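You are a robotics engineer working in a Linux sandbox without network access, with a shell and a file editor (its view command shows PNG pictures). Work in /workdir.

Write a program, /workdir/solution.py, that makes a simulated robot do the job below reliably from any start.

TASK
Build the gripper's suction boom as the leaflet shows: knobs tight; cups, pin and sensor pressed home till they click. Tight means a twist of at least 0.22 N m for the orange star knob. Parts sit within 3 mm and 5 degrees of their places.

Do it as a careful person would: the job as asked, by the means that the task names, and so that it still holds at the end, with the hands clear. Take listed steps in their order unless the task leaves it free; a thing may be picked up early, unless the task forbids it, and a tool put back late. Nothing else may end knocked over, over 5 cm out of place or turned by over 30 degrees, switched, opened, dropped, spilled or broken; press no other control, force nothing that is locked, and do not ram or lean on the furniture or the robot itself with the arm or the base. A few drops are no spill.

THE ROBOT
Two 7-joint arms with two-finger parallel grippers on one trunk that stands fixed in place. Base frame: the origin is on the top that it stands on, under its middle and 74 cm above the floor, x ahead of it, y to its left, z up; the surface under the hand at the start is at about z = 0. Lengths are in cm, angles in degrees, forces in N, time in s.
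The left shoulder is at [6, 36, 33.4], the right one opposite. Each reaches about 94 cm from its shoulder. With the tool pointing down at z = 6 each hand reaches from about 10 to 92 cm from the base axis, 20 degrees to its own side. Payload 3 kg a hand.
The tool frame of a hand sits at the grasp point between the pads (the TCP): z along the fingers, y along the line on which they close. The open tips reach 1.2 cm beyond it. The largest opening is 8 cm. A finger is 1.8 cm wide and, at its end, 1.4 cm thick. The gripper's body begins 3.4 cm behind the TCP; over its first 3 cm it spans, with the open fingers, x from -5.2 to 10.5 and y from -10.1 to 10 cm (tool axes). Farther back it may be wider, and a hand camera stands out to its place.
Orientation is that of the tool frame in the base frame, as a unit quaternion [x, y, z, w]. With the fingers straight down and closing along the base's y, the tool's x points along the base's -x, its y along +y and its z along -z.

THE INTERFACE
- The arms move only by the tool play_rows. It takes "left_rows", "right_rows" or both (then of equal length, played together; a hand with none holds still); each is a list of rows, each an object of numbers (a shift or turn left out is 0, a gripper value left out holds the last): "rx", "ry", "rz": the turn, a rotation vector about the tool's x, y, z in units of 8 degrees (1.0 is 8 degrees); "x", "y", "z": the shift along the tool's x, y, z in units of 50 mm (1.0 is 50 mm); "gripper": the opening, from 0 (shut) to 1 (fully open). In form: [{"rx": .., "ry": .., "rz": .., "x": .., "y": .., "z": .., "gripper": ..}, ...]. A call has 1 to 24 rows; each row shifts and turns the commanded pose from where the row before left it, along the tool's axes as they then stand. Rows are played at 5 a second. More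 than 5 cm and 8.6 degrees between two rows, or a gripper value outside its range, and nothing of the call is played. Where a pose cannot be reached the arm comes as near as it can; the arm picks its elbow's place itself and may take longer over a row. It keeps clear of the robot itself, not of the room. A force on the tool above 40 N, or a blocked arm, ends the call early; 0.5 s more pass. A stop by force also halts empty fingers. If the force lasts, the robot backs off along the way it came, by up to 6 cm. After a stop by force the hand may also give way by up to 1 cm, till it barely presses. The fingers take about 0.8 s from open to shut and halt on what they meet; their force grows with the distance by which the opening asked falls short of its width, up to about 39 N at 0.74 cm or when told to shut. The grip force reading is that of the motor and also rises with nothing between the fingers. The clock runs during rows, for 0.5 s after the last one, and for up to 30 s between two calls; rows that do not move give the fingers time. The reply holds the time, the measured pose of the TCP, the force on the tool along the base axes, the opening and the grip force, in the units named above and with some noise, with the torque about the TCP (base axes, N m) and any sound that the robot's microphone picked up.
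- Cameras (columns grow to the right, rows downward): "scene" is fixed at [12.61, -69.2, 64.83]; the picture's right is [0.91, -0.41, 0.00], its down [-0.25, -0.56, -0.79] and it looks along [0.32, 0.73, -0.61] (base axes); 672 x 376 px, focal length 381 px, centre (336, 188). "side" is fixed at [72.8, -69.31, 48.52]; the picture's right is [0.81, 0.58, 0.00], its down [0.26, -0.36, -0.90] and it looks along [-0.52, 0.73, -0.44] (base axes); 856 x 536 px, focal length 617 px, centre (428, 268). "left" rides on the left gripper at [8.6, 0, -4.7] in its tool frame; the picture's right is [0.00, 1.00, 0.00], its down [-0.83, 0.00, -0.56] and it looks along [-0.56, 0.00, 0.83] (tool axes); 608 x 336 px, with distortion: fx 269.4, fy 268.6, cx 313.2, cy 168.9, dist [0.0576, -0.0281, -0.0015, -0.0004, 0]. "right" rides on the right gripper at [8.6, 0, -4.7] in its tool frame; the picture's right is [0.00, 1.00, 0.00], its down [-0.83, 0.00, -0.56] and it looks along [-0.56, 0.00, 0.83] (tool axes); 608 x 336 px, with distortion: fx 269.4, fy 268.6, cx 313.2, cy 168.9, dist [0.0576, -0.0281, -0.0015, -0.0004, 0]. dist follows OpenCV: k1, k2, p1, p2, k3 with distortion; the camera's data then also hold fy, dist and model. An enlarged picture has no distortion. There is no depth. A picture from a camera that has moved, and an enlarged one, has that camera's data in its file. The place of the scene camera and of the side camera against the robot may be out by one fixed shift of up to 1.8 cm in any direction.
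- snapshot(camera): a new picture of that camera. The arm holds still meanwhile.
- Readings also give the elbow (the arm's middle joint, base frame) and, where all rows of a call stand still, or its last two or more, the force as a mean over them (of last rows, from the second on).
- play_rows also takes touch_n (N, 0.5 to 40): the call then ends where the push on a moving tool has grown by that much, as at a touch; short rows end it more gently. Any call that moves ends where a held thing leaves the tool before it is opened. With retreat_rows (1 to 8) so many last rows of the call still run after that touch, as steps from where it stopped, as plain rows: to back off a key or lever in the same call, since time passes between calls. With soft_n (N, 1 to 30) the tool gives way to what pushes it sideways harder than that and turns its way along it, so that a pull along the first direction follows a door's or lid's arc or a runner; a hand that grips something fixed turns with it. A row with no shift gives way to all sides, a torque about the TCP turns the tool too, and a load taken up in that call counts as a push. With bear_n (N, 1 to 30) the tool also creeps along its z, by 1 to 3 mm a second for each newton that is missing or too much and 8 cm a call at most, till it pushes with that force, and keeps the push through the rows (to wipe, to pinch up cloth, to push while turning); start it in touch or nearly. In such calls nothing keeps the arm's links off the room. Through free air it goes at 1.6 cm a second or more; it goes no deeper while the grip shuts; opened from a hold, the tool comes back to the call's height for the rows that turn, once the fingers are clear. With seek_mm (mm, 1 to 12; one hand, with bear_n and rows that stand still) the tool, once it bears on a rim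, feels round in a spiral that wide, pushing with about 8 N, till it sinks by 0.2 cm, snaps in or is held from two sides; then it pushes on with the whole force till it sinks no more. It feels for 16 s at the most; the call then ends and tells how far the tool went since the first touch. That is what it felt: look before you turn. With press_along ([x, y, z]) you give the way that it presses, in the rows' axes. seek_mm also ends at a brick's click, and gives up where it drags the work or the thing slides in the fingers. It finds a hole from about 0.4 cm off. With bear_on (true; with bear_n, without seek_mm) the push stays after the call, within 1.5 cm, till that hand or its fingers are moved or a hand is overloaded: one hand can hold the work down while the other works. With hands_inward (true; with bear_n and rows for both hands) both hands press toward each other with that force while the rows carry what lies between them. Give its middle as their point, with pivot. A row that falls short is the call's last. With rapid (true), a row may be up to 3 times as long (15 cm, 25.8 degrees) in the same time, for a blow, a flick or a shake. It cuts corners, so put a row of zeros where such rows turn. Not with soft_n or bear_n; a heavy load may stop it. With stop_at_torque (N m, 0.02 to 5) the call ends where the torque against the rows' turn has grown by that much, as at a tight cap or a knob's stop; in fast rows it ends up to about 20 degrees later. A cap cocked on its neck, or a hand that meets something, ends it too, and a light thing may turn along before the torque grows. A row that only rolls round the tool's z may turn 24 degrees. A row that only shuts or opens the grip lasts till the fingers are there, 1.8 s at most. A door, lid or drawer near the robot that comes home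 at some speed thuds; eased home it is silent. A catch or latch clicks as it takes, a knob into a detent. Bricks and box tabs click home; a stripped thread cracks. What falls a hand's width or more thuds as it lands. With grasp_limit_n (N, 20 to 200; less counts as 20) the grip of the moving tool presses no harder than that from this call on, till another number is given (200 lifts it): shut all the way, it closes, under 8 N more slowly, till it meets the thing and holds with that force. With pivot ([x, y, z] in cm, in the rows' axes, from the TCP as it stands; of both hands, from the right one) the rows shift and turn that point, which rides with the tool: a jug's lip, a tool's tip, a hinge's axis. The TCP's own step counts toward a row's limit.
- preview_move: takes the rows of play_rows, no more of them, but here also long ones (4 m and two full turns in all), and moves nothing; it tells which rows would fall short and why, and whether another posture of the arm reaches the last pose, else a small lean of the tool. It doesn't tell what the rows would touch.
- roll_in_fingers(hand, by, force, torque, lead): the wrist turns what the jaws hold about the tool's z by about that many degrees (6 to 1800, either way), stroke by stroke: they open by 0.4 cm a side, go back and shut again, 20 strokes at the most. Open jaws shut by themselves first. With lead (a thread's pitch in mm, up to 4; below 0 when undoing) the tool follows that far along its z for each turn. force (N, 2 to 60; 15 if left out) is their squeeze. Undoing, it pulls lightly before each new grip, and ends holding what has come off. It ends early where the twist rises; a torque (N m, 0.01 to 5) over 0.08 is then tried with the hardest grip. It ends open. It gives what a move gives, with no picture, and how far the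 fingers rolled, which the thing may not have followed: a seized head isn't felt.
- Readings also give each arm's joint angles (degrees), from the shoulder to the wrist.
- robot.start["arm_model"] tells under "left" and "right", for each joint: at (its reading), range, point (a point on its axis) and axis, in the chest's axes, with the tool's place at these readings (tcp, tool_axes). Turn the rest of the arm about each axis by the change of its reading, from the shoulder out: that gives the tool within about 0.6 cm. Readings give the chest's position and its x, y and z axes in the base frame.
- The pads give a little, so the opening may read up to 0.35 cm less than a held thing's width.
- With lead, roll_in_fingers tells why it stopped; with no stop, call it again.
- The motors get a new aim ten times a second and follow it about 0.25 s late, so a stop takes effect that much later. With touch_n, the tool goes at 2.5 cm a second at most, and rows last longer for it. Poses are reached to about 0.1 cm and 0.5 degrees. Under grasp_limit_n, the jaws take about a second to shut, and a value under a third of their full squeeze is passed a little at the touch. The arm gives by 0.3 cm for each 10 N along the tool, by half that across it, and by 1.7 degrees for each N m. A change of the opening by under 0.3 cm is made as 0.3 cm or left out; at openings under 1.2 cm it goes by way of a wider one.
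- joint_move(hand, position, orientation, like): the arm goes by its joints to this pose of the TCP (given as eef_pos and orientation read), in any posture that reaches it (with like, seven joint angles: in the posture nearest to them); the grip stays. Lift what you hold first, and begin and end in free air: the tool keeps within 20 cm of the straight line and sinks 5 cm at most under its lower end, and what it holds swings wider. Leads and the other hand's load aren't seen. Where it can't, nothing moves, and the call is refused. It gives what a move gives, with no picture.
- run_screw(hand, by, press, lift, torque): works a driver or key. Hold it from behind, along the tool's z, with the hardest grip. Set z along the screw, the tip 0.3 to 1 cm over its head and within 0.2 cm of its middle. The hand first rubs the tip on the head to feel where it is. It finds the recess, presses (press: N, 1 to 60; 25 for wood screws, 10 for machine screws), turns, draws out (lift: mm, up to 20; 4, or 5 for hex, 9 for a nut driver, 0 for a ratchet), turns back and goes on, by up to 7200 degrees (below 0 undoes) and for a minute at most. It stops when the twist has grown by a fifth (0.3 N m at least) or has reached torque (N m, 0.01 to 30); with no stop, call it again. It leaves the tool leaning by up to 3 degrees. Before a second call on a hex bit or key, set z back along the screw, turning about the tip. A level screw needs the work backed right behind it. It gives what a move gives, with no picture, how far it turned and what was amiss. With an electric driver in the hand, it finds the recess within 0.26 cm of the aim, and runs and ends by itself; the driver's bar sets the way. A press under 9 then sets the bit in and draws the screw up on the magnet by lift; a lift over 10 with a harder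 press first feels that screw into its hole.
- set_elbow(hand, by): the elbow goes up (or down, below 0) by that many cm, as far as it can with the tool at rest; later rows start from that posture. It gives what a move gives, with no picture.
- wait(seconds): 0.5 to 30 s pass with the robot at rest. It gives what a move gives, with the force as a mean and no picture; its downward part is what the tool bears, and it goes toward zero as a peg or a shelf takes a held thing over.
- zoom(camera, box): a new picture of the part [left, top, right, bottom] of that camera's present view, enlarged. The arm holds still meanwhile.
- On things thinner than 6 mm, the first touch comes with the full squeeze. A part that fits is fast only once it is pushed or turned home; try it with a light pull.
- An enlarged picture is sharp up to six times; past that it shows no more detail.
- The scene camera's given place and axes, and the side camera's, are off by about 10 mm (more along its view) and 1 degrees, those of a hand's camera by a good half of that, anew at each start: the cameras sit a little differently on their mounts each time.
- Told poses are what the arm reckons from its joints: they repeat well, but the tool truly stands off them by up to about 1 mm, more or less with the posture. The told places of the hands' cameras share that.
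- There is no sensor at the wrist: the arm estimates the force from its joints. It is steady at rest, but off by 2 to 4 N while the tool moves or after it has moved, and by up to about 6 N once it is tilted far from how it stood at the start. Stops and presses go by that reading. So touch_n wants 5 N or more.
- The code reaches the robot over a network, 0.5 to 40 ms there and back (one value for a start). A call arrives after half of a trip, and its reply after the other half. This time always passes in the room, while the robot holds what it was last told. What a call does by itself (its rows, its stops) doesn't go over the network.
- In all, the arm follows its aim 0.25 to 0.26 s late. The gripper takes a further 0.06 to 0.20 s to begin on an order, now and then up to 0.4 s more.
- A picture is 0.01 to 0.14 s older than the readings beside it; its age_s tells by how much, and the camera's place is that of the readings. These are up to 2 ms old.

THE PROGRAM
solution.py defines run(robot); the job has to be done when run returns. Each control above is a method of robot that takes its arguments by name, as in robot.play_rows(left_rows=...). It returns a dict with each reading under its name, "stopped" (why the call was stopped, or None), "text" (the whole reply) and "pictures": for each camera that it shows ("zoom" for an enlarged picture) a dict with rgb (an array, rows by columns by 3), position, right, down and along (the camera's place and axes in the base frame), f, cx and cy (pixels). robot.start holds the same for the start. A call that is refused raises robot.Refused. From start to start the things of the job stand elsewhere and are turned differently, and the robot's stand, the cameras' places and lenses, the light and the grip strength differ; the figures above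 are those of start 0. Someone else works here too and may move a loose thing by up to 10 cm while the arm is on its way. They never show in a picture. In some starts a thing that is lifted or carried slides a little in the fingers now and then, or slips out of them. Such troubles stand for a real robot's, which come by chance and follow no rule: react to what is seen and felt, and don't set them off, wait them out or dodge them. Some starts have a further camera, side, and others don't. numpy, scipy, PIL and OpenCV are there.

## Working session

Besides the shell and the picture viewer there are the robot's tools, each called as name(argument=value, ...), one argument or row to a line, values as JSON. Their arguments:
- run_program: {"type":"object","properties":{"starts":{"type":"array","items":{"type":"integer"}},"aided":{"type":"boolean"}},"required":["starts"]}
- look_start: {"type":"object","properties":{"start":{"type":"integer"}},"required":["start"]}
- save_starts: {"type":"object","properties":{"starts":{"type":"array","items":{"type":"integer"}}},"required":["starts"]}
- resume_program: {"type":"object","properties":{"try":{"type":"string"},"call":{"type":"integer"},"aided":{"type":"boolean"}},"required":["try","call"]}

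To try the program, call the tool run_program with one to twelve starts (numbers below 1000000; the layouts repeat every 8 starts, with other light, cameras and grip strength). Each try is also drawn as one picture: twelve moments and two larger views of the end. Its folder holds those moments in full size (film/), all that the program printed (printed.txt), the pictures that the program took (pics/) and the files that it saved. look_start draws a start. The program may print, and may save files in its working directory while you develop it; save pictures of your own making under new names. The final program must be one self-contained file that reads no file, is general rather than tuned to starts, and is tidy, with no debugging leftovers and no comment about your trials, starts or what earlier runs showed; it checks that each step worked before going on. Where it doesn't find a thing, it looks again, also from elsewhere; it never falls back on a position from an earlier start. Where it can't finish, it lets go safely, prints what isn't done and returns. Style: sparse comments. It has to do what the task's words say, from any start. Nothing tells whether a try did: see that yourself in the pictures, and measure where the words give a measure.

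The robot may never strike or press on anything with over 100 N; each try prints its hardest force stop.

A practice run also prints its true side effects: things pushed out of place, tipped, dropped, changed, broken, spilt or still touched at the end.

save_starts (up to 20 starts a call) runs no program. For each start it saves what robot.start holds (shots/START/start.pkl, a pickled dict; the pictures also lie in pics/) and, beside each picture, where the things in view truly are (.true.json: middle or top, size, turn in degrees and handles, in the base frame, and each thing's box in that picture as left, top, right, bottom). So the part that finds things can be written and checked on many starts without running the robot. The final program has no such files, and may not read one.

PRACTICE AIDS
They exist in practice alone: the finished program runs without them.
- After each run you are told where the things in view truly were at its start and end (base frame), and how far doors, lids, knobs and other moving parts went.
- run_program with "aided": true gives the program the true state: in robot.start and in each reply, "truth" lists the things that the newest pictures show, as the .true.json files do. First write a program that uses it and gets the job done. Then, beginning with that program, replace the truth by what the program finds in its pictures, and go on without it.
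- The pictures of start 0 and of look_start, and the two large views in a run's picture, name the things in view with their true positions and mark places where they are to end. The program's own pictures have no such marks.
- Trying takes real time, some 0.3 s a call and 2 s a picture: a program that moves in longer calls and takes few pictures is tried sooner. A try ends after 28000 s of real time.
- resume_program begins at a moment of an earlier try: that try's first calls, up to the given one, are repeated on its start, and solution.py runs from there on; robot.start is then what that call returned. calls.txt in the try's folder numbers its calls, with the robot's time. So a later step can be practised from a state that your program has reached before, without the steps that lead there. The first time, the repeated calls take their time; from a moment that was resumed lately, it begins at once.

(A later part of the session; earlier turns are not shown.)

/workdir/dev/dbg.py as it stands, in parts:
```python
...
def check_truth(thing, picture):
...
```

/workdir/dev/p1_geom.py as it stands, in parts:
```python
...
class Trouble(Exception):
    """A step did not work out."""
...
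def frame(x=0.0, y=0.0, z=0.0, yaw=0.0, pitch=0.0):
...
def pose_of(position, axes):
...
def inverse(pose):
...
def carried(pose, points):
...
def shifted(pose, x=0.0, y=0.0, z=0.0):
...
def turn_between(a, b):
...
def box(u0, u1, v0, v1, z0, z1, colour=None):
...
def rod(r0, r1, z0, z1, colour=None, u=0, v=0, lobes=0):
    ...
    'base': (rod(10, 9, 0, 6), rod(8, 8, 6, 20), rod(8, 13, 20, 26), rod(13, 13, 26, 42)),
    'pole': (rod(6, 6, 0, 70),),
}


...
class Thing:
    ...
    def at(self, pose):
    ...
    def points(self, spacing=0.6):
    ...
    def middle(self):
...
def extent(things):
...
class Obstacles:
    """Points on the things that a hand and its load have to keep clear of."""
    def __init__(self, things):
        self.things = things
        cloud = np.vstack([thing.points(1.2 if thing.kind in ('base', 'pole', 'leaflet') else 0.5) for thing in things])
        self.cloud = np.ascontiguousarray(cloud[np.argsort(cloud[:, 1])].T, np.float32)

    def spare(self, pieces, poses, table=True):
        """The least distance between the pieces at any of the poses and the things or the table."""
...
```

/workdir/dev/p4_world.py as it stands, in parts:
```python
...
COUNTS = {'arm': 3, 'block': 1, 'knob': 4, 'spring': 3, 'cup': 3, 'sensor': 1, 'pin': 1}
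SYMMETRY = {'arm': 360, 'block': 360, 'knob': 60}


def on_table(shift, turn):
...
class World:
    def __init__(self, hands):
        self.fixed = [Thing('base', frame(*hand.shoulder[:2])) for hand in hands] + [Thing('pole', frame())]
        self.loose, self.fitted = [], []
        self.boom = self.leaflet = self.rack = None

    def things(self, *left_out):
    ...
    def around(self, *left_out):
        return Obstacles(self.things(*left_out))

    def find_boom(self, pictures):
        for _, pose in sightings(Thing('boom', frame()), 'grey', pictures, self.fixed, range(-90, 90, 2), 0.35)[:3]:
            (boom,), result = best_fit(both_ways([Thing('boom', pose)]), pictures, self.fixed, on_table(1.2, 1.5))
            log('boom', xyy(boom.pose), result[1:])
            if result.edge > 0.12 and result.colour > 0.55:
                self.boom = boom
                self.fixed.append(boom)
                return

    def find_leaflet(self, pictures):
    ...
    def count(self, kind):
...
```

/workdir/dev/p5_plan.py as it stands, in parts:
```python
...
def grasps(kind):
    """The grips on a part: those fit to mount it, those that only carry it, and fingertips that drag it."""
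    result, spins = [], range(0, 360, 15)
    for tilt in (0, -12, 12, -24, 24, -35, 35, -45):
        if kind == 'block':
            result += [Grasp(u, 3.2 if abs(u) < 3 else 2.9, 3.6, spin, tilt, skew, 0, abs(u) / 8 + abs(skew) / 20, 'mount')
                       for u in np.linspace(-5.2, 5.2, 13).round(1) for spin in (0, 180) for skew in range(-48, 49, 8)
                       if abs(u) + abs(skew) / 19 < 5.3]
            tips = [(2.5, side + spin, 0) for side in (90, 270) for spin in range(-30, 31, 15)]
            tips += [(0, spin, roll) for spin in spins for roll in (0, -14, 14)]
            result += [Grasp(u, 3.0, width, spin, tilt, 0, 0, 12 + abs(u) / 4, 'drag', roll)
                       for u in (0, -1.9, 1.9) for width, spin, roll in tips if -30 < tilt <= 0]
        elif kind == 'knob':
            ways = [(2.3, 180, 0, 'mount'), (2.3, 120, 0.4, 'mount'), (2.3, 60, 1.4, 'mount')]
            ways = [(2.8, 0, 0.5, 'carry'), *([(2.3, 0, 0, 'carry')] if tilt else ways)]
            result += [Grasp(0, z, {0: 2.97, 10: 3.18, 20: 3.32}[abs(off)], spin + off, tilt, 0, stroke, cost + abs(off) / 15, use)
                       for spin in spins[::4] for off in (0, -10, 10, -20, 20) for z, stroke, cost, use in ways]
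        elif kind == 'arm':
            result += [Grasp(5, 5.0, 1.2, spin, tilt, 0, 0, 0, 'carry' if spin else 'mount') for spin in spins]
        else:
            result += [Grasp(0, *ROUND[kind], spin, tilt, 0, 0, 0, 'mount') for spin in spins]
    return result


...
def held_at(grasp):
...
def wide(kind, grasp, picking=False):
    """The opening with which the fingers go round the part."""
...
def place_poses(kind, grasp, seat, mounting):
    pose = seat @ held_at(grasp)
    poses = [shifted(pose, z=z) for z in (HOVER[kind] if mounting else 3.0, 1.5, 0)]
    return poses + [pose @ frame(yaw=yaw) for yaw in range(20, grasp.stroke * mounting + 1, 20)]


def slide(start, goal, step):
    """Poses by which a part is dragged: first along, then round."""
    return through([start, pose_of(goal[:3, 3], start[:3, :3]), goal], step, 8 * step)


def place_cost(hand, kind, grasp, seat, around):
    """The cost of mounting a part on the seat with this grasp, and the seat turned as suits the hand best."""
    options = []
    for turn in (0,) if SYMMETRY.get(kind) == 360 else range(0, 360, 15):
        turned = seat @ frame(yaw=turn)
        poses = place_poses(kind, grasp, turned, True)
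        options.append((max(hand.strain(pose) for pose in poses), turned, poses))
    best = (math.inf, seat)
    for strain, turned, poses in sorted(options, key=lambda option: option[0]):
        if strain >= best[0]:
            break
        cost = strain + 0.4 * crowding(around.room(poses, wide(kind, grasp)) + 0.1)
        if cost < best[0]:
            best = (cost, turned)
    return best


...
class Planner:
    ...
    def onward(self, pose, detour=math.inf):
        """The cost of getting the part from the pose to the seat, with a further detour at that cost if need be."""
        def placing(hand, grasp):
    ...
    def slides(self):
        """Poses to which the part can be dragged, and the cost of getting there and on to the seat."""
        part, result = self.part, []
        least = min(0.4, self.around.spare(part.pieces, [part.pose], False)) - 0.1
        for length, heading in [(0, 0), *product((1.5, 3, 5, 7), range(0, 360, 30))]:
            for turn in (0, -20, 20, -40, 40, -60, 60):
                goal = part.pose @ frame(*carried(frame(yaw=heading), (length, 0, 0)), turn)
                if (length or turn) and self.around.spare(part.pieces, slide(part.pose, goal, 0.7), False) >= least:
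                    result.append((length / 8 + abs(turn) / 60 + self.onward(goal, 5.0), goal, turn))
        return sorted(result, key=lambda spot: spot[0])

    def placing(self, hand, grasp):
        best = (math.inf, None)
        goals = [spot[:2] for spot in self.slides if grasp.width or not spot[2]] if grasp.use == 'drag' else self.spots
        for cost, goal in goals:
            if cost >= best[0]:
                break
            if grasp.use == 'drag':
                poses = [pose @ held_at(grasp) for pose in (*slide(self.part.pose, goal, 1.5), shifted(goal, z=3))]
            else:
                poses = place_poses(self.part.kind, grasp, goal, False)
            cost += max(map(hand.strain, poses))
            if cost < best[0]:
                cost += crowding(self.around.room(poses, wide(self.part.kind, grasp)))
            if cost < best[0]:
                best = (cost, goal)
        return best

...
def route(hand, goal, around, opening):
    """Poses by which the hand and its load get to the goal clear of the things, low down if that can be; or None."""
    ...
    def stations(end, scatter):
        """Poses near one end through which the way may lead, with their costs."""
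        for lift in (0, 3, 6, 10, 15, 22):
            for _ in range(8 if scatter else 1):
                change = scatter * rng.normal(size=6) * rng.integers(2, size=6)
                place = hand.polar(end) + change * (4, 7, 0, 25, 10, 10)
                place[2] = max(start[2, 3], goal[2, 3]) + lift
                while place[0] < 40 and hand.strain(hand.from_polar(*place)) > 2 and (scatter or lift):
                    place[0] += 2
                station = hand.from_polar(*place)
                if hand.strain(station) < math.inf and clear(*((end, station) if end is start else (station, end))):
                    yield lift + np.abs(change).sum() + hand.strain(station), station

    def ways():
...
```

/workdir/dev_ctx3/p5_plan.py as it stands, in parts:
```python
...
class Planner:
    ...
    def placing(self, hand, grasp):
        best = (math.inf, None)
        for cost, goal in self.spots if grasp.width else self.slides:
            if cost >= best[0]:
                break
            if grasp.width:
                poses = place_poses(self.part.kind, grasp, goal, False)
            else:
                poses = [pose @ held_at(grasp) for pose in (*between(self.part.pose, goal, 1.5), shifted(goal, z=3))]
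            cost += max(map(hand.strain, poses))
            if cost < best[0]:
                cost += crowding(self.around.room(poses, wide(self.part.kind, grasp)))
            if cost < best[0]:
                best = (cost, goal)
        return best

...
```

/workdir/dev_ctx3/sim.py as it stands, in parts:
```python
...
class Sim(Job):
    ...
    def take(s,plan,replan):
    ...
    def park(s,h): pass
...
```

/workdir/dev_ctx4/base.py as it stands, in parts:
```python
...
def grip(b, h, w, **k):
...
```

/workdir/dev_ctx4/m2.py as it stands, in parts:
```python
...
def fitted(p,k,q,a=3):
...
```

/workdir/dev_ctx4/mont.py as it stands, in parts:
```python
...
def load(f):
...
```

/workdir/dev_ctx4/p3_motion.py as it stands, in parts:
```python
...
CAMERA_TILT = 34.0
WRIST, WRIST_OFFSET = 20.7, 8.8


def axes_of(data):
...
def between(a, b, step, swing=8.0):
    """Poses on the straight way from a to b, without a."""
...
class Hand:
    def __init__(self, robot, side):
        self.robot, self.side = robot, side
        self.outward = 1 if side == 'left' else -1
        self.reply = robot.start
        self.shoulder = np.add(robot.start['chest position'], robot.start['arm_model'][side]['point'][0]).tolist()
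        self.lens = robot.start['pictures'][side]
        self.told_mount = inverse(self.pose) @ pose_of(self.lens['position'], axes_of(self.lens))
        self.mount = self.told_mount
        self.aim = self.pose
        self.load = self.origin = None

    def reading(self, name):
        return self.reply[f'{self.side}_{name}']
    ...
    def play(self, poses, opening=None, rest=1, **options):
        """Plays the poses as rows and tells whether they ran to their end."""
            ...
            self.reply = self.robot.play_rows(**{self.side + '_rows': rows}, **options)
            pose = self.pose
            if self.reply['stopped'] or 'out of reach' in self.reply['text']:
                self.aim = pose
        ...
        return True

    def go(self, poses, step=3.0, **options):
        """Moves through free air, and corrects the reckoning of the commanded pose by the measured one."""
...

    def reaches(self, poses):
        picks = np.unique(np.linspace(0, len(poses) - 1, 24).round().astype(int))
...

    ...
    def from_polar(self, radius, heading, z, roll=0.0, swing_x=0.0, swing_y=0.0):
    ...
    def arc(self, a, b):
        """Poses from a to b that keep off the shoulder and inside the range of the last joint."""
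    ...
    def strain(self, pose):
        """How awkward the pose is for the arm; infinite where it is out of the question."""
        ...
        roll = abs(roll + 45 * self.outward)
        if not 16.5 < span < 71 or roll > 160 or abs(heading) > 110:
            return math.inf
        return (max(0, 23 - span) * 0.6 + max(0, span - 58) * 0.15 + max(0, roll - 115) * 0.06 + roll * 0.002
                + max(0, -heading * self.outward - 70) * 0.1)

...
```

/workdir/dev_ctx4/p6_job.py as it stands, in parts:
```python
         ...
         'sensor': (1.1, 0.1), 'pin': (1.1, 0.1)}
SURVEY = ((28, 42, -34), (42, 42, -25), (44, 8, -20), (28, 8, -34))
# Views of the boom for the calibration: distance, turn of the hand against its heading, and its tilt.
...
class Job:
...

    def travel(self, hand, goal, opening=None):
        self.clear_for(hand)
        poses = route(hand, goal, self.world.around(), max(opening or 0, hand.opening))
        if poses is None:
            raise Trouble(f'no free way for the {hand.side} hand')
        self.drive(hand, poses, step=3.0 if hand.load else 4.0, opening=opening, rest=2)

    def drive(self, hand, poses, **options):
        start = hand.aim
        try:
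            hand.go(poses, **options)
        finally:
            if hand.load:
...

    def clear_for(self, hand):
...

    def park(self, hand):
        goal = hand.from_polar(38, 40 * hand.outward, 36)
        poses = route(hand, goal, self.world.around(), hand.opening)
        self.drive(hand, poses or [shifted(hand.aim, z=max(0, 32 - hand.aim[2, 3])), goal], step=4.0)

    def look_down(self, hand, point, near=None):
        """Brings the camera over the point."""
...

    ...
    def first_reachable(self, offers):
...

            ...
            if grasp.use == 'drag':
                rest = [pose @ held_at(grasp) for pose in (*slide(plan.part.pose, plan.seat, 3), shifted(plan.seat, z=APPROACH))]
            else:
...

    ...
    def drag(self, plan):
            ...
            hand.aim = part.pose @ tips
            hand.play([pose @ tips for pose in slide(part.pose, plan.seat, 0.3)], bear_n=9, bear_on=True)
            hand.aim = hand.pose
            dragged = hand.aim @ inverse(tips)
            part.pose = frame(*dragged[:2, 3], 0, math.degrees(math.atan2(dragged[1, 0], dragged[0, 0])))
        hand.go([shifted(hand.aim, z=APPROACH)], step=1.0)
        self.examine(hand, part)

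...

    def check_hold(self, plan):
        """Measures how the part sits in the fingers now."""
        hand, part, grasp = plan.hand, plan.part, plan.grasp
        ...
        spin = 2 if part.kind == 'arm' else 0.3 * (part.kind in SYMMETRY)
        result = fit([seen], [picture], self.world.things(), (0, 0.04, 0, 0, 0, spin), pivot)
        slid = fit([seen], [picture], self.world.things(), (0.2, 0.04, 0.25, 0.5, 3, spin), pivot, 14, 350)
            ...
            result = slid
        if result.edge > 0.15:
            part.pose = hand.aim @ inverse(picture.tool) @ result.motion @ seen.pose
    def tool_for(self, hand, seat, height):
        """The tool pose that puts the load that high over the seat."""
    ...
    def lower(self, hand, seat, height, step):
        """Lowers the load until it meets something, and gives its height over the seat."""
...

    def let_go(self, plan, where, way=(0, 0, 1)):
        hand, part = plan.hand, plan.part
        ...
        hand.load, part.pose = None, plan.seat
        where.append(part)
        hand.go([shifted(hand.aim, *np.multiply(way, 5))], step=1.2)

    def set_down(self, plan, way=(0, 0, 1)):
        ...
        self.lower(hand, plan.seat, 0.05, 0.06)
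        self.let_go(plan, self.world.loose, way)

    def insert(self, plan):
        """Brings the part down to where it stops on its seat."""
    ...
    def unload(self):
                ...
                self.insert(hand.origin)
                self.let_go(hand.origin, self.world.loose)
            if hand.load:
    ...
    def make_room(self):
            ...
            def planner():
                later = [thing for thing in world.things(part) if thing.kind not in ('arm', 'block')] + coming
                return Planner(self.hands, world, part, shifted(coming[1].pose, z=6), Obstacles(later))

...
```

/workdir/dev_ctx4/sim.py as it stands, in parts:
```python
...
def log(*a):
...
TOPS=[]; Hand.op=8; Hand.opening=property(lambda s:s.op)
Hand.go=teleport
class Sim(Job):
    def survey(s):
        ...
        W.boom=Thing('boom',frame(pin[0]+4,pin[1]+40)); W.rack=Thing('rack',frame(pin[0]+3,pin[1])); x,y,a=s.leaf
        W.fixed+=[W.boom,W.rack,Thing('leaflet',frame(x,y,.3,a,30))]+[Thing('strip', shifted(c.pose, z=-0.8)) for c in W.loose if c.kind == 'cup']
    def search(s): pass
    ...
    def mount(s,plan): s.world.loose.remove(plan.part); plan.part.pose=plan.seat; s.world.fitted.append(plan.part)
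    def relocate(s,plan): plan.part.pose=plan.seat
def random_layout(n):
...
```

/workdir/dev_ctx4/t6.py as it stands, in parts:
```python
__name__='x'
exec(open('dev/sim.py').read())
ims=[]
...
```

```bash
cd /workdir; python - <<'E'
def sub(p, *pairs):
    s = open(p).read()
    for a, b in pairs:
        assert s.count(a) == 1, (p, s.count(a), a)
        s = s.replace(a, b)
    open(p, 'w').write(s)
def cut(p, a, b, new):
    s = open(p).read(); i = s.index(a); j = s.index(b, i) if b else len(s)
    open(p, 'w').write(s[:i] + new + s[j:])
open('dev/ed.py','w').write('''def sub(p, *pairs):
    s = open(p).read()
    for a, b in pairs:
        assert s.count(a) == 1, (p, s.count(a), a)
        s = s.replace(a, b)
    open(p, 'w').write(s)
def cut(p, a, b, new):
    s = open(p).read(); i = s.index(a); j = s.index(b, i) if b else len(s)
    open(p, 'w').write(s[:i] + new + s[j:])
P1,P2,P3,P4,P5,P6=('dev/%s.py'%n for n in('p1_geom','p2_vision','p3_motion','p4_world','p5_plan','p6_job'))
''')
exec(open('dev/ed.py').read())
sub(P1, ("    'pole': (rod(6, 6, 0, 70),),\n", "    'pole': (rod(6, 6, 0, 70),),\n    'fence': (box(-40, 45, 0, 0.1, 0, 90),),\n"),
 ("thing.points(1.2 if thing.kind in ('base', 'pole', 'leaflet') else 0.5) for thing in things]", "thing.points(0.5 if extent([thing]) < 25 or thing.kind == 'boom' else 1.2) for thing in things]"))
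sub(P3, ("""        self.shoulder = np.add(robot.start['chest position'], robot.start['arm_model'][side]['point'][0]).tolist()
""", """        shoulders = {name: np.add(robot.start['chest position'], robot.start['arm_model'][name]['point'][0])
                     for name in ('left', 'right')}
        self.shoulder = shoulders.pop(side).tolist()
        self.neighbour = (shoulders.popitem()[1] + SHOULDER_BULGE).tolist()
"""),
 ("WRIST, WRIST_OFFSET = 20.7, 8.8\n", "WRIST, WRIST_OFFSET = 20.7, 8.8\nSHOULDER_BULGE = (0, -4, 0)\n"),
 ("        self.load = self.origin = None\n", "        self.load = self.origin = None\n        self.sounds = []\n"),
 ("""            pose = self.pose
            if self.reply['stopped']""", """            self.sounds += self.reply.get('heard', '').replace(',', ' ').split()
            pose = self.pose
            if self.reply['stopped']"""),
 ("""    def reaches(self, poses):""", """    def raise_elbow(self):
        \"\"\"Brings the elbow back over the arm when it has swung out sideways.\"\"\"
        ahead = (carried(self.pose, (0, 0, -WRIST)) - self.shoulder)[:2]
        x, y, _ = np.subtract(self.reading('elbow'), self.shoulder)
        if abs(x * ahead[1] - y * ahead[0]) > 10 * np.linalg.norm(ahead):
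            self.reply = self.robot.set_elbow(hand=self.side, by=25)

    def reaches(self, poses):"""),
 ("""        if not 16.5 < span < 71 or roll > 160 or abs(heading) > 110:""", """        apart = math.dist(wrist, self.neighbour)
        if not 16.5 < span < 71 or roll > 160 or abs(heading) > 110 or apart < 18.5:"""),
 ("max(0, -heading * self.outward - 70) * 0.1)", "max(0, -heading * self.outward - 70) * 0.1 + max(0, 23 - apart) * 0.8)"))
sub(P4, ("""+ [Thing('pole', frame())]
""", """+ [Thing('pole', frame())]
        self.fence = Thing('fence', frame(30, NEAREST_FENCE))
"""),
 ("        return Obstacles(self.things(*left_out))", "        return Obstacles([*self.things(*left_out), self.fence])"),
 ("                self.fixed.append(boom)\n", "                self.fixed.append(boom)\n                self.fence.pose = frame(30, boom.pose[1, 3] + FENCE_FROM_BOOM)\n"),
 ("SYMMETRY = {'arm': 360, 'block': 360, 'knob': 60}\n", "SYMMETRY = {'arm': 360, 'block': 360, 'knob': 60}\nNEAREST_FENCE, FENCE_FROM_BOOM = 55, 64\n"))
cut(P5, "            tips = [(2.5", "        elif kind == 'knob':", """            result += [Grasp(u, 3.0, 0, spin, tilt, 0, 0, 3 + abs(u) / 4, 'drag', roll)
                       for u in (0, -1.9, 1.9) for spin in spins for roll in (0, -14, 14) if -30 < tilt <= 0]
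""")
cut(P5, "            ways = [(2.3, 180", "            result += [Grasp(0, z, {0:", """            ways = [(2.8, 0, 0.5, 'carry'), (2.3, 0, 0, 'carry')]
            ways += [(2.3, stroke, cost + abs(tilt) / 10, 'mount') for stroke, cost in ((180, 0), (120, 0.4), (60, 1.4))
                     if abs(tilt) < 30]
""")
sub(P5, ("""    return poses + [pose @ frame(yaw=yaw) for yaw in range(20, grasp.stroke * mounting + 1, 20)]""",
 """    return poses + [seat @ frame(yaw=-yaw) @ held_at(grasp) for yaw in range(15, grasp.stroke * mounting + 1, 15)]"""))
cut(P5, "def slide(start", "def place_cost", "")
cut(P5, "        for length, heading in [(0, 0)", "    def placing(self, hand, grasp):\n        best", """        for length, heading in product((1.5, 3, 4.5, 6, 8), range(0, 360, 20)):
            goal = part.pose @ frame(*carried(frame(yaw=heading), (length, 0, 0)))
            if self.around.spare(part.pieces, between(part.pose, goal, 0.7), False) >= least:
                result.append((length / 8 + self.onward(goal, 5.0), goal))
        return sorted(result, key=lambda spot: spot[0])

""")
sub(P5, ("""        goals = [spot[:2] for spot in self.slides if grasp.width or not spot[2]] if grasp.use == 'drag' else self.spots
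        for cost, goal in goals:""", """        for cost, goal in self.slides if grasp.use == 'drag' else self.spots:"""),
 ("(*slide(self.part.pose, goal, 1.5), shifted", "(*between(self.part.pose, goal, 1.5), shifted"),
 ("""                if hand.strain(station) < math.inf and clear(*((end, station) if end is start else (station, end))):
                    yield lift + np.abs(change).sum() + hand.strain(station), station""",
  """                if hand.strain(station) < math.inf and clear(*((end, station) if end is start else (station, end))):
                    if not scatter or end is goal or hand.reaches(hand.arc(start, station)):
                        yield lift + np.abs(change).sum() + hand.strain(station), station"""))
cut(P6, "    def travel(self", "    def drive(", '''    def travel(self, hand, goal, opening=None):
        self.clear_for(hand)
        self.move(hand, goal, opening)

    def move(self, hand, goal, opening=None):
        hand.raise_elbow()
        poses = route(hand, goal, self.world.around(), max(opening or 0, hand.opening))
        if poses is None:
            raise Trouble(f'no free way for the {hand.side} hand')
        self.drive(hand, poses, step=3.0 if hand.load else 4.0, opening=opening, rest=2)

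''')
cut(P6, "    def park(self", "    def look_down", '''    def park(self, hand):
        self.move(hand, hand.from_polar(30, 0, 62))

''')
sub(P6, ("(*slide(plan.part.pose, plan.seat, 3), shifted", "(*between(plan.part.pose, plan.seat, 3), shifted"),
 ("""            hand.play([pose @ tips for pose in slide(part.pose, plan.seat, 0.3)], bear_n=9, bear_on=True)
            hand.aim = hand.pose
            dragged = hand.aim @ inverse(tips)
            part.pose = frame(*dragged[:2, 3], 0, math.degrees(math.atan2(dragged[1, 0], dragged[0, 0])))
""", """            hand.play(between(hand.aim, plan.seat @ tips, 0.15), bear_n=9, bear_on=True)
            hand.aim = hand.pose
            part.pose = pose_of(np.r_[(hand.aim @ inverse(tips))[:2, 3], 0], part.pose[:3, :3])
"""),
 ("    def check_hold(self, plan):", "    def check_hold(self, plan, least=0.3):"),
 ('''        """Measures how the part sits in the fingers now."""''', '''        """Measures how the part sits in the fingers now; a seeming slide below least is put down to noise."""'''))
cut(P6, "        result = fit([seen], [picture], self.world.things(), (0, 0.04", "        if result.edge > 0.15:", """        result, *slides = (fit([seen], [picture], self.world.things(), (0.2 * k, 0.04, 0.25 * k, 0.3 * k, 3 * k, spin), pivot, 14, 300)
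                           for k in (0, 1, 2, 4))
        slid = max(slides, key=lambda slide: slide.edge + 0.3 * slide.colour)
        moved = np.linalg.norm(carried(slid.motion, seen.points()) - carried(result.motion, seen.points()), axis=1).max()
        check_truth(seen, picture)
        for r in (result, slid):
            change = inverse(pivot) @ r.motion @ pivot
            log('HOLD', part.kind, change[:3, 3], turn_between(np.eye(4), change), np.round(r[1:], 2), round(moved, 2))
            check_truth(seen.at(r.motion @ seen.pose), picture)
        if moved > least and slid.edge > 1.2 * result.edge:
            log('SLID')
            result = slid
""")
cut(P6, "    def insert(self", "    def relocate(", '''    def insert(self, plan, fasten=None):
        """Brings the part down to where it stops on its seat, and where fasten(hand) then succeeds."""
        hand, kind, seat = plan.hand, plan.part.kind, plan.seat
        clear, stop = ENTRY[kind]
        self.travel(hand, self.tool_for(hand, seat, HOVER[kind]))
        for attempt in range(9):
            if attempt % 3 == 0:
                self.drive(hand, [self.tool_for(hand, seat, HOVER[kind])], step=1.0, rest=2)
                self.check_hold(plan, 0.1 if attempt else 0.3)
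            angle = 2.4 * attempt
            aim = shifted(seat, *np.array([math.cos(angle), math.sin(angle)]) * 0.08 * math.sqrt(attempt))
            self.drive(hand, [self.tool_for(hand, aim, clear + 0.6)], step=0.8)
            hand.sounds.clear()
            height = self.lower(hand, aim, stop - 0.7, 0.1)
            log('HEIGHT', kind, attempt, round(height, 2))
            hold = inverse(hand.aim) @ hand.load.pose
            if height < stop + 0.4 and (not fasten or fasten(hand)):
                return
            hand.load.pose = hand.aim @ hold
            self.drive(hand, [shifted(hand.aim, z=clear + 0.6 - height)], step=0.3, rest=0)
        raise Trouble(f'the {kind} does not go onto its seat')

    @staticmethod
    def press_home(hand):
        """Pushes harder and harder until the part clicks, and eases off."""
        start = hand.aim
        for depth in np.arange(0.3, 2.8, 0.3):
            if 'snap' in hand.sounds or not hand.play(between(hand.aim, shifted(start, z=-depth), 0.1), rest=0):
                break
        hand.play(between(hand.aim, shifted(hand.pose, z=-0.1), 0.3))
        return hand.sounds[-1:] == ['snap']

    @staticmethod
    def thread_holds(hand):
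        """Tries the knob with a light pull."""
        start, height = hand.aim, hand.pose[2, 3]
        hand.play(between(start, shifted(start, z=0.33), 0.11), rest=2)
        risen = hand.pose[2, 3] - height
        log('PULL', round(risen, 2))
        hand.play([start])
        return risen < 0.1

    def screw_down(self, plan):
        """Turns the knob stroke by stroke until it twists the jaws apart."""
        hand, grasp = plan.hand, plan.grasp
        axis = frame(*hand.load.pose[:3, 3])
        hold = inverse(axis) @ hand.aim
        hand.load = None

        def swing(start, end, depth, lead):
            yaws = np.linspace(start, end, math.ceil(abs(end - start) / 8) + 1)[1:]
            if not hand.play([axis @ frame(z=-FEED * (depth + lead * yaw), yaw=-yaw) @ hold for yaw in yaws], rest=0):
                raise Trouble('the hand was stopped at the knob')

        turned, stroke = 0, grasp.stroke - grasp.spin % 60
        while turned < THREAD + 800:
            if turned:
                hand.grip(wide('knob', grasp))
                swing(stroke, 0, turned, 0)
                stroke = grasp.stroke
            hand.grip(0, grasp_limit_n=24)
            snug = hand.opening
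            if snug < 2.6:
                raise Trouble('the knob has come off its stud')
            late = turned + stroke > THREAD - 400
            marks = np.linspace(0, stroke, math.ceil(stroke / 30) + 1 if late else 2)
            for start, end in zip(marks, marks[1:]):
                swing(start, end, turned, 1)
                if late and hand.opening > snug + 0.15:
                    log('TIGHT', turned + end, hand.opening - snug)
                    return
            turned += stroke
        raise Trouble('the knob did not come tight')

    def confirm(self, plan):
        """Looks whether the part has stayed on its seat."""
        part = plan.part
        picture = plan.hand.picture([part])
        result = fit([part], [picture], self.world.things(part), (0.15, 0.15, 0.15, 0, 0, 20 * (part.kind == 'knob')))
        log('CONFIRM', part.kind, carried(result.motion, part.middle()) - part.middle(), np.round(result[1:], 2))
        check_truth(part, picture)

    def mount(self, plan):
        kind = plan.part.kind
        self.take(plan)
        self.insert(plan, {'knob': self.thread_holds, **dict.fromkeys(('cup', 'sensor', 'pin'), self.press_home)}.get(kind))
        try:
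            if kind == 'knob':
                self.screw_down(plan)
        finally:
            self.let_go(plan)
        self.world.fitted.append(plan.part)
        self.confirm(plan)

''')
sub(P6, ("    def let_go(self, plan, where, way=(0, 0, 1)):", "    def let_go(self, plan, way=(0, 0, 1)):"),
 ("        where.append(part)\n", ""),
 ("        self.let_go(plan, self.world.loose, way)", "        self.world.loose.append(plan.part)\n        self.let_go(plan, way)"),
 ("                self.let_go(hand.origin, self.world.loose)", "                self.world.loose.append(hand.load)\n                self.let_go(hand.origin)"),
 ("SURVEY = (", "# A knob goes down by FEED for each degree, and has about THREAD degrees to go.\nFEED, THREAD = 0.125 / 360, 1900\nSURVEY = ("),
 ("shifted(coming[1].pose, z=6), Obstacles(later))", "shifted(coming[1].pose, z=6), Obstacles([*later, world.fence]))"))
sub('dev/sim.py', ("Hand.go=teleport", "Hand.go=teleport; Hand.raise_elbow=lambda s:None"), ("        W.fixed+=[", "        W.fence.pose=frame(30,pin[1]+104); W.fixed+=["))
E
export OMP_NUM_THREADS=1 OPENBLAS_NUM_THREADS=1; timeout 570 python -u dev/sim.py 0 0 1 2 3 > tmp/o1.txt 2>&1 & timeout 570 python -u dev/sim.py 0 4 5 6 7 > tmp/o2.txt 2>&1; wait; cat tmp/o1.txt tmp/o2.txt | cut -c1-130
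```

```text
L 0 [0. 0.] [ 26.  -28.3  -1. ]
  knob r STAGE c2.5 u0 sp120 ti12 sk0 st0 ro0 w2.97 [38.1 -1.1 50. ] [42. -1. 30.] 2s
  knob l STAGE c3.5 u0 sp170 ti12 sk0 st0 ro0 w3.18 [38.9 16.4 30. ] [ 50.  29. 100.] 1s
  arm l STAGE c3.6 u5 sp45 ti-24 sk0 st0 ro0 w1.2 [27.2 30.4  2. ] [28. 43.  0.] 1s
  block l DRAG c10.7 u1.9 sp240 ti-12 sk0 st0 ro0 w0 [ 26.  -28.3  -1. ] [ 25.5 -25.3  -1. ] 9s
  block l M c3.5 u-1.7 sp180 ti0 sk0 st0 ro0 w3.6 [ 25.5 -25.3  -1. ]  1s
  total 25s [7, 8, 15, 21, 10, 15, 19, 14, 14, 14, 16, 16, 16, 16, 17, 17, 17, 22, 32]
L 1 [-5. 15.] [ 24.  -10.5 -24. ]
  knob r STAGE c5.0 u0 sp10 ti-12 sk0 st0 ro0 w3.18 [29.1 15.1 -7. ] [ 37.  16. 140.] 2s
  knob l STAGE c5.9 u0 sp290 ti-35 sk0 st0 ro0 w3.18 [32.4 31.9 50. ] [ 43.  50. 130.] 2s
  knob l STAGE c5.0 u0 sp180 ti12 sk0 st0 ro0 w2.97 [32.4  5.8 -1. ] [ 39.   8. 120.] 3s
  arm l M c4.1 u5 sp0 ti-45 sk0 st0 ro0 w1.2 [24.5 48.1 11. ]  0s
  block l DRAG c10.1 u0 sp270 ti-24 sk0 st0 ro0 w0 [ 24.  -10.5 -24. ] [ 16.7  -7.2 -24. ] 10s
  block r M c3.7 u-1.7 sp180 ti0 sk0 st0 ro0 w3.6 [ 16.7  -7.2 -24. ]  1s
  knob r M c6.6 u0 sp0 ti12 sk0 st60 ro0 w2.97 [ 37.  16. 140.]  14s
  knob l M c4.2 u0 sp10 ti-12 sk0 st120 ro0 w3.18 [39.1 33.3 20. ]  1s
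  total 38s [11, 15, 8, 15, 30, 21, 19, 16, 14, 16, 16, 16, 16, 16, 17, 17, 17, 22, 32]
L 2 [0. 0.] [ 28.7 -28.5   5. ]
  knob l STAGE c4.1 u0 sp180 ti12 sk0 st0 ro0 w2.97 [36.7  9.4 -3. ] [42. 27. 30.] 2s
  knob l STAGE c4.4 u0 sp180 ti-24 sk0 st0 ro0 w2.97 [44.  12.4 14. ] [ 40.  37. 150.] 2s
  knob r STAGE c4.1 u0 sp0 ti-24 sk0 st0 ro0 w2.97 [36.6 -7.3 -6. ] [44. -7. 30.] 2s
  block l M c6.7 u1.7 sp180 ti-12 sk40 st0 ro0 w3.6 [ 28.7 -28.5   5. ]  18s
  knob l M c4.4 u0 sp170 ti12 sk0 st60 ro0 w3.18 [38.8  0.6 10. ]  1s
  total 34s [12, 12, 8, 15, 21, 21, 19, 16, 16, 14, 16, 16, 16, 22, 17, 17, 17, 22, 32]
L 3 [ 0. 10.] [ 15.3 -15.1 -15. ]
  knob l STAGE c5.3 u0 sp320 ti-24 sk0 st0 ro0 w3.32 [35.3 24.3 30. ] [46. 47. 10.] 1s
  arm l STAGE c3.6 u5 sp45 ti-12 sk0 st0 ro0 w1.2 [28.  40.6 -3. ] [22. 53. 30.] 0s
  block r M c4.2 u-2.6 sp0 ti-35 sk24 st0 ro0 w3.6 [ 15.3 -15.1 -15. ]  3s
  total 14s [9, 15, 21, 10, 15, 19, 16, 14, 14, 16, 16, 16, 16, 17, 17, 17, 26, 32]
L 4 [0. 5.] [ 26.1 -22.2 -21. ]
  knob r STAGE c3.3 u0 sp180 ti12 sk0 st0 ro0 w2.97 [38.1 16.6 10. ] [  46.    0. -150.] 2s
  knob l STAGE c3.1 u0 sp180 ti-12 sk0 st0 ro0 w2.97 [41.2 22.8  2. ] [ 50.  42. 150.] 1s
  knob r STAGE c5.2 u0 sp0 ti-24 sk0 st0 ro0 w2.97 [33.9 -1.9  3. ] [ 18.  -6. 120.] 1s
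  arm l M c3.7 u5 sp0 ti-24 sk0 st0 ro0 w1.2 [16.9 50.2 -7. ]  0s
  arm l STAGE c3.4 u5 sp30 ti-24 sk0 st0 ro0 w1.2 [23.6 38.4 -6. ] [26. 48.  0.] 0s
  block l M c5.2 u0 sp0 ti0 sk-48 st0 ro0 w3.6 [ 26.1 -22.2 -21. ]  19s
  knob r M c3.7 u0 sp120 ti0 sk0 st60 ro0 w2.97 [38.8  5.2 47. ]  1s
  total 36s [8, 30, 11, 15, 21, 10, 15, 23, 16, 14, 14, 16, 16, 16, 16, 17, 17, 17, 22, 32]
L 5 [  0. -10.] [ 28.1 -38.5  -6. ]
  knob l STAGE c5.1 u0 sp-10 ti-24 sk0 st0 ro0 w3.18 [37.1 -4.5 27. ] [  18.    7. -110.] 2s
  arm l STAGE c4.8 u5 sp255 ti-35 sk0 st0 ro0 w1.2 [15.7 20.6 31. ] [ 46.  33. -30.] 1s
  block r DRAG c15.8 u1.9 sp315 ti-12 sk0 st0 ro-14 w0 [ 28.1 -38.5  -6. ] [ 30.6 -36.8  -6. ] 8s
  block r STAGE c9.1 u5.2 sp0 ti-12 sk0 st0 ro0 w3.6 [ 30.6 -36.8  -6. ] [  46.   33. -150.] 14s
  block l M c1.3 u0 sp180 ti0 sk0 st0 ro0 w3.6 [  46.   33. -150.]  1s
  knob l M c5.0 u0 sp160 ti0 sk0 st120 ro0 w3.32 [41.5 12.4  7. ]  3s
  total 39s [14, 15, 21, 13, 15, 31, 16, 16, 14, 14, 16, 16, 16, 16, 17, 17, 17, 19, 32]
L 6 [  0. -10.] [ 32.3 -33.4   2. ]
  knob r STAGE c6.6 u0 sp320 ti-24 sk0 st0 ro0 w3.32 [34.1 -3.4 36. ] [ 42. -15.  70.] 1s
  block r DRAG c13.2 u1.9 sp300 ti-24 sk0 st0 ro0 w0 [ 32.3 -33.4   2. ] [ 33.2 -37.8   2. ] 6s
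  block r M c5.7 u0.9 sp180 ti0 sk-40 st0 ro0 w3.6 [ 33.2 -37.8   2. ]  1s
  knob l M c4.8 u0 sp160 ti12 sk0 st60 ro0 w3.32 [39.9 -6.1 28. ]  3s
  total 21s [8, 15, 21, 21, 19, 14, 14, 14, 16, 16, 16, 16, 17, 17, 17, 19, 32]
L 7 [0. 0.] [ 28.5 -27.2  22. ]
  knob l STAGE c4.7 u0 sp310 ti-24 sk0 st0 ro0 w3.18 [33.6 14.2 49. ] [ 44.  13. -40.] 1s
  knob l STAGE c4.4 u0 sp170 ti12 sk0 st0 ro0 w3.18 [36.4  7.8 23. ] [42.  1. 40.] 1s
  knob l STAGE c3.1 u0 sp180 ti12 sk0 st0 ro0 w2.97 [36.8 -7.4  4. ] [46. -7. 60.] 1s
  arm l STAGE c6.0 u5 sp60 ti-45 sk0 st0 ro0 w1.2 [19.4 30.  -1. ] [ 36.  43. -60.] 1s
  block l M c5.8 u2.6 sp180 ti-24 sk40 st0 ro0 w3.6 [ 28.5 -27.2  22. ]  14s
  total 29s [8, 7, 8, 15, 21, 9, 15, 19, 14, 14, 14, 16, 16, 16, 16, 17, 17, 17, 22, 32]
```

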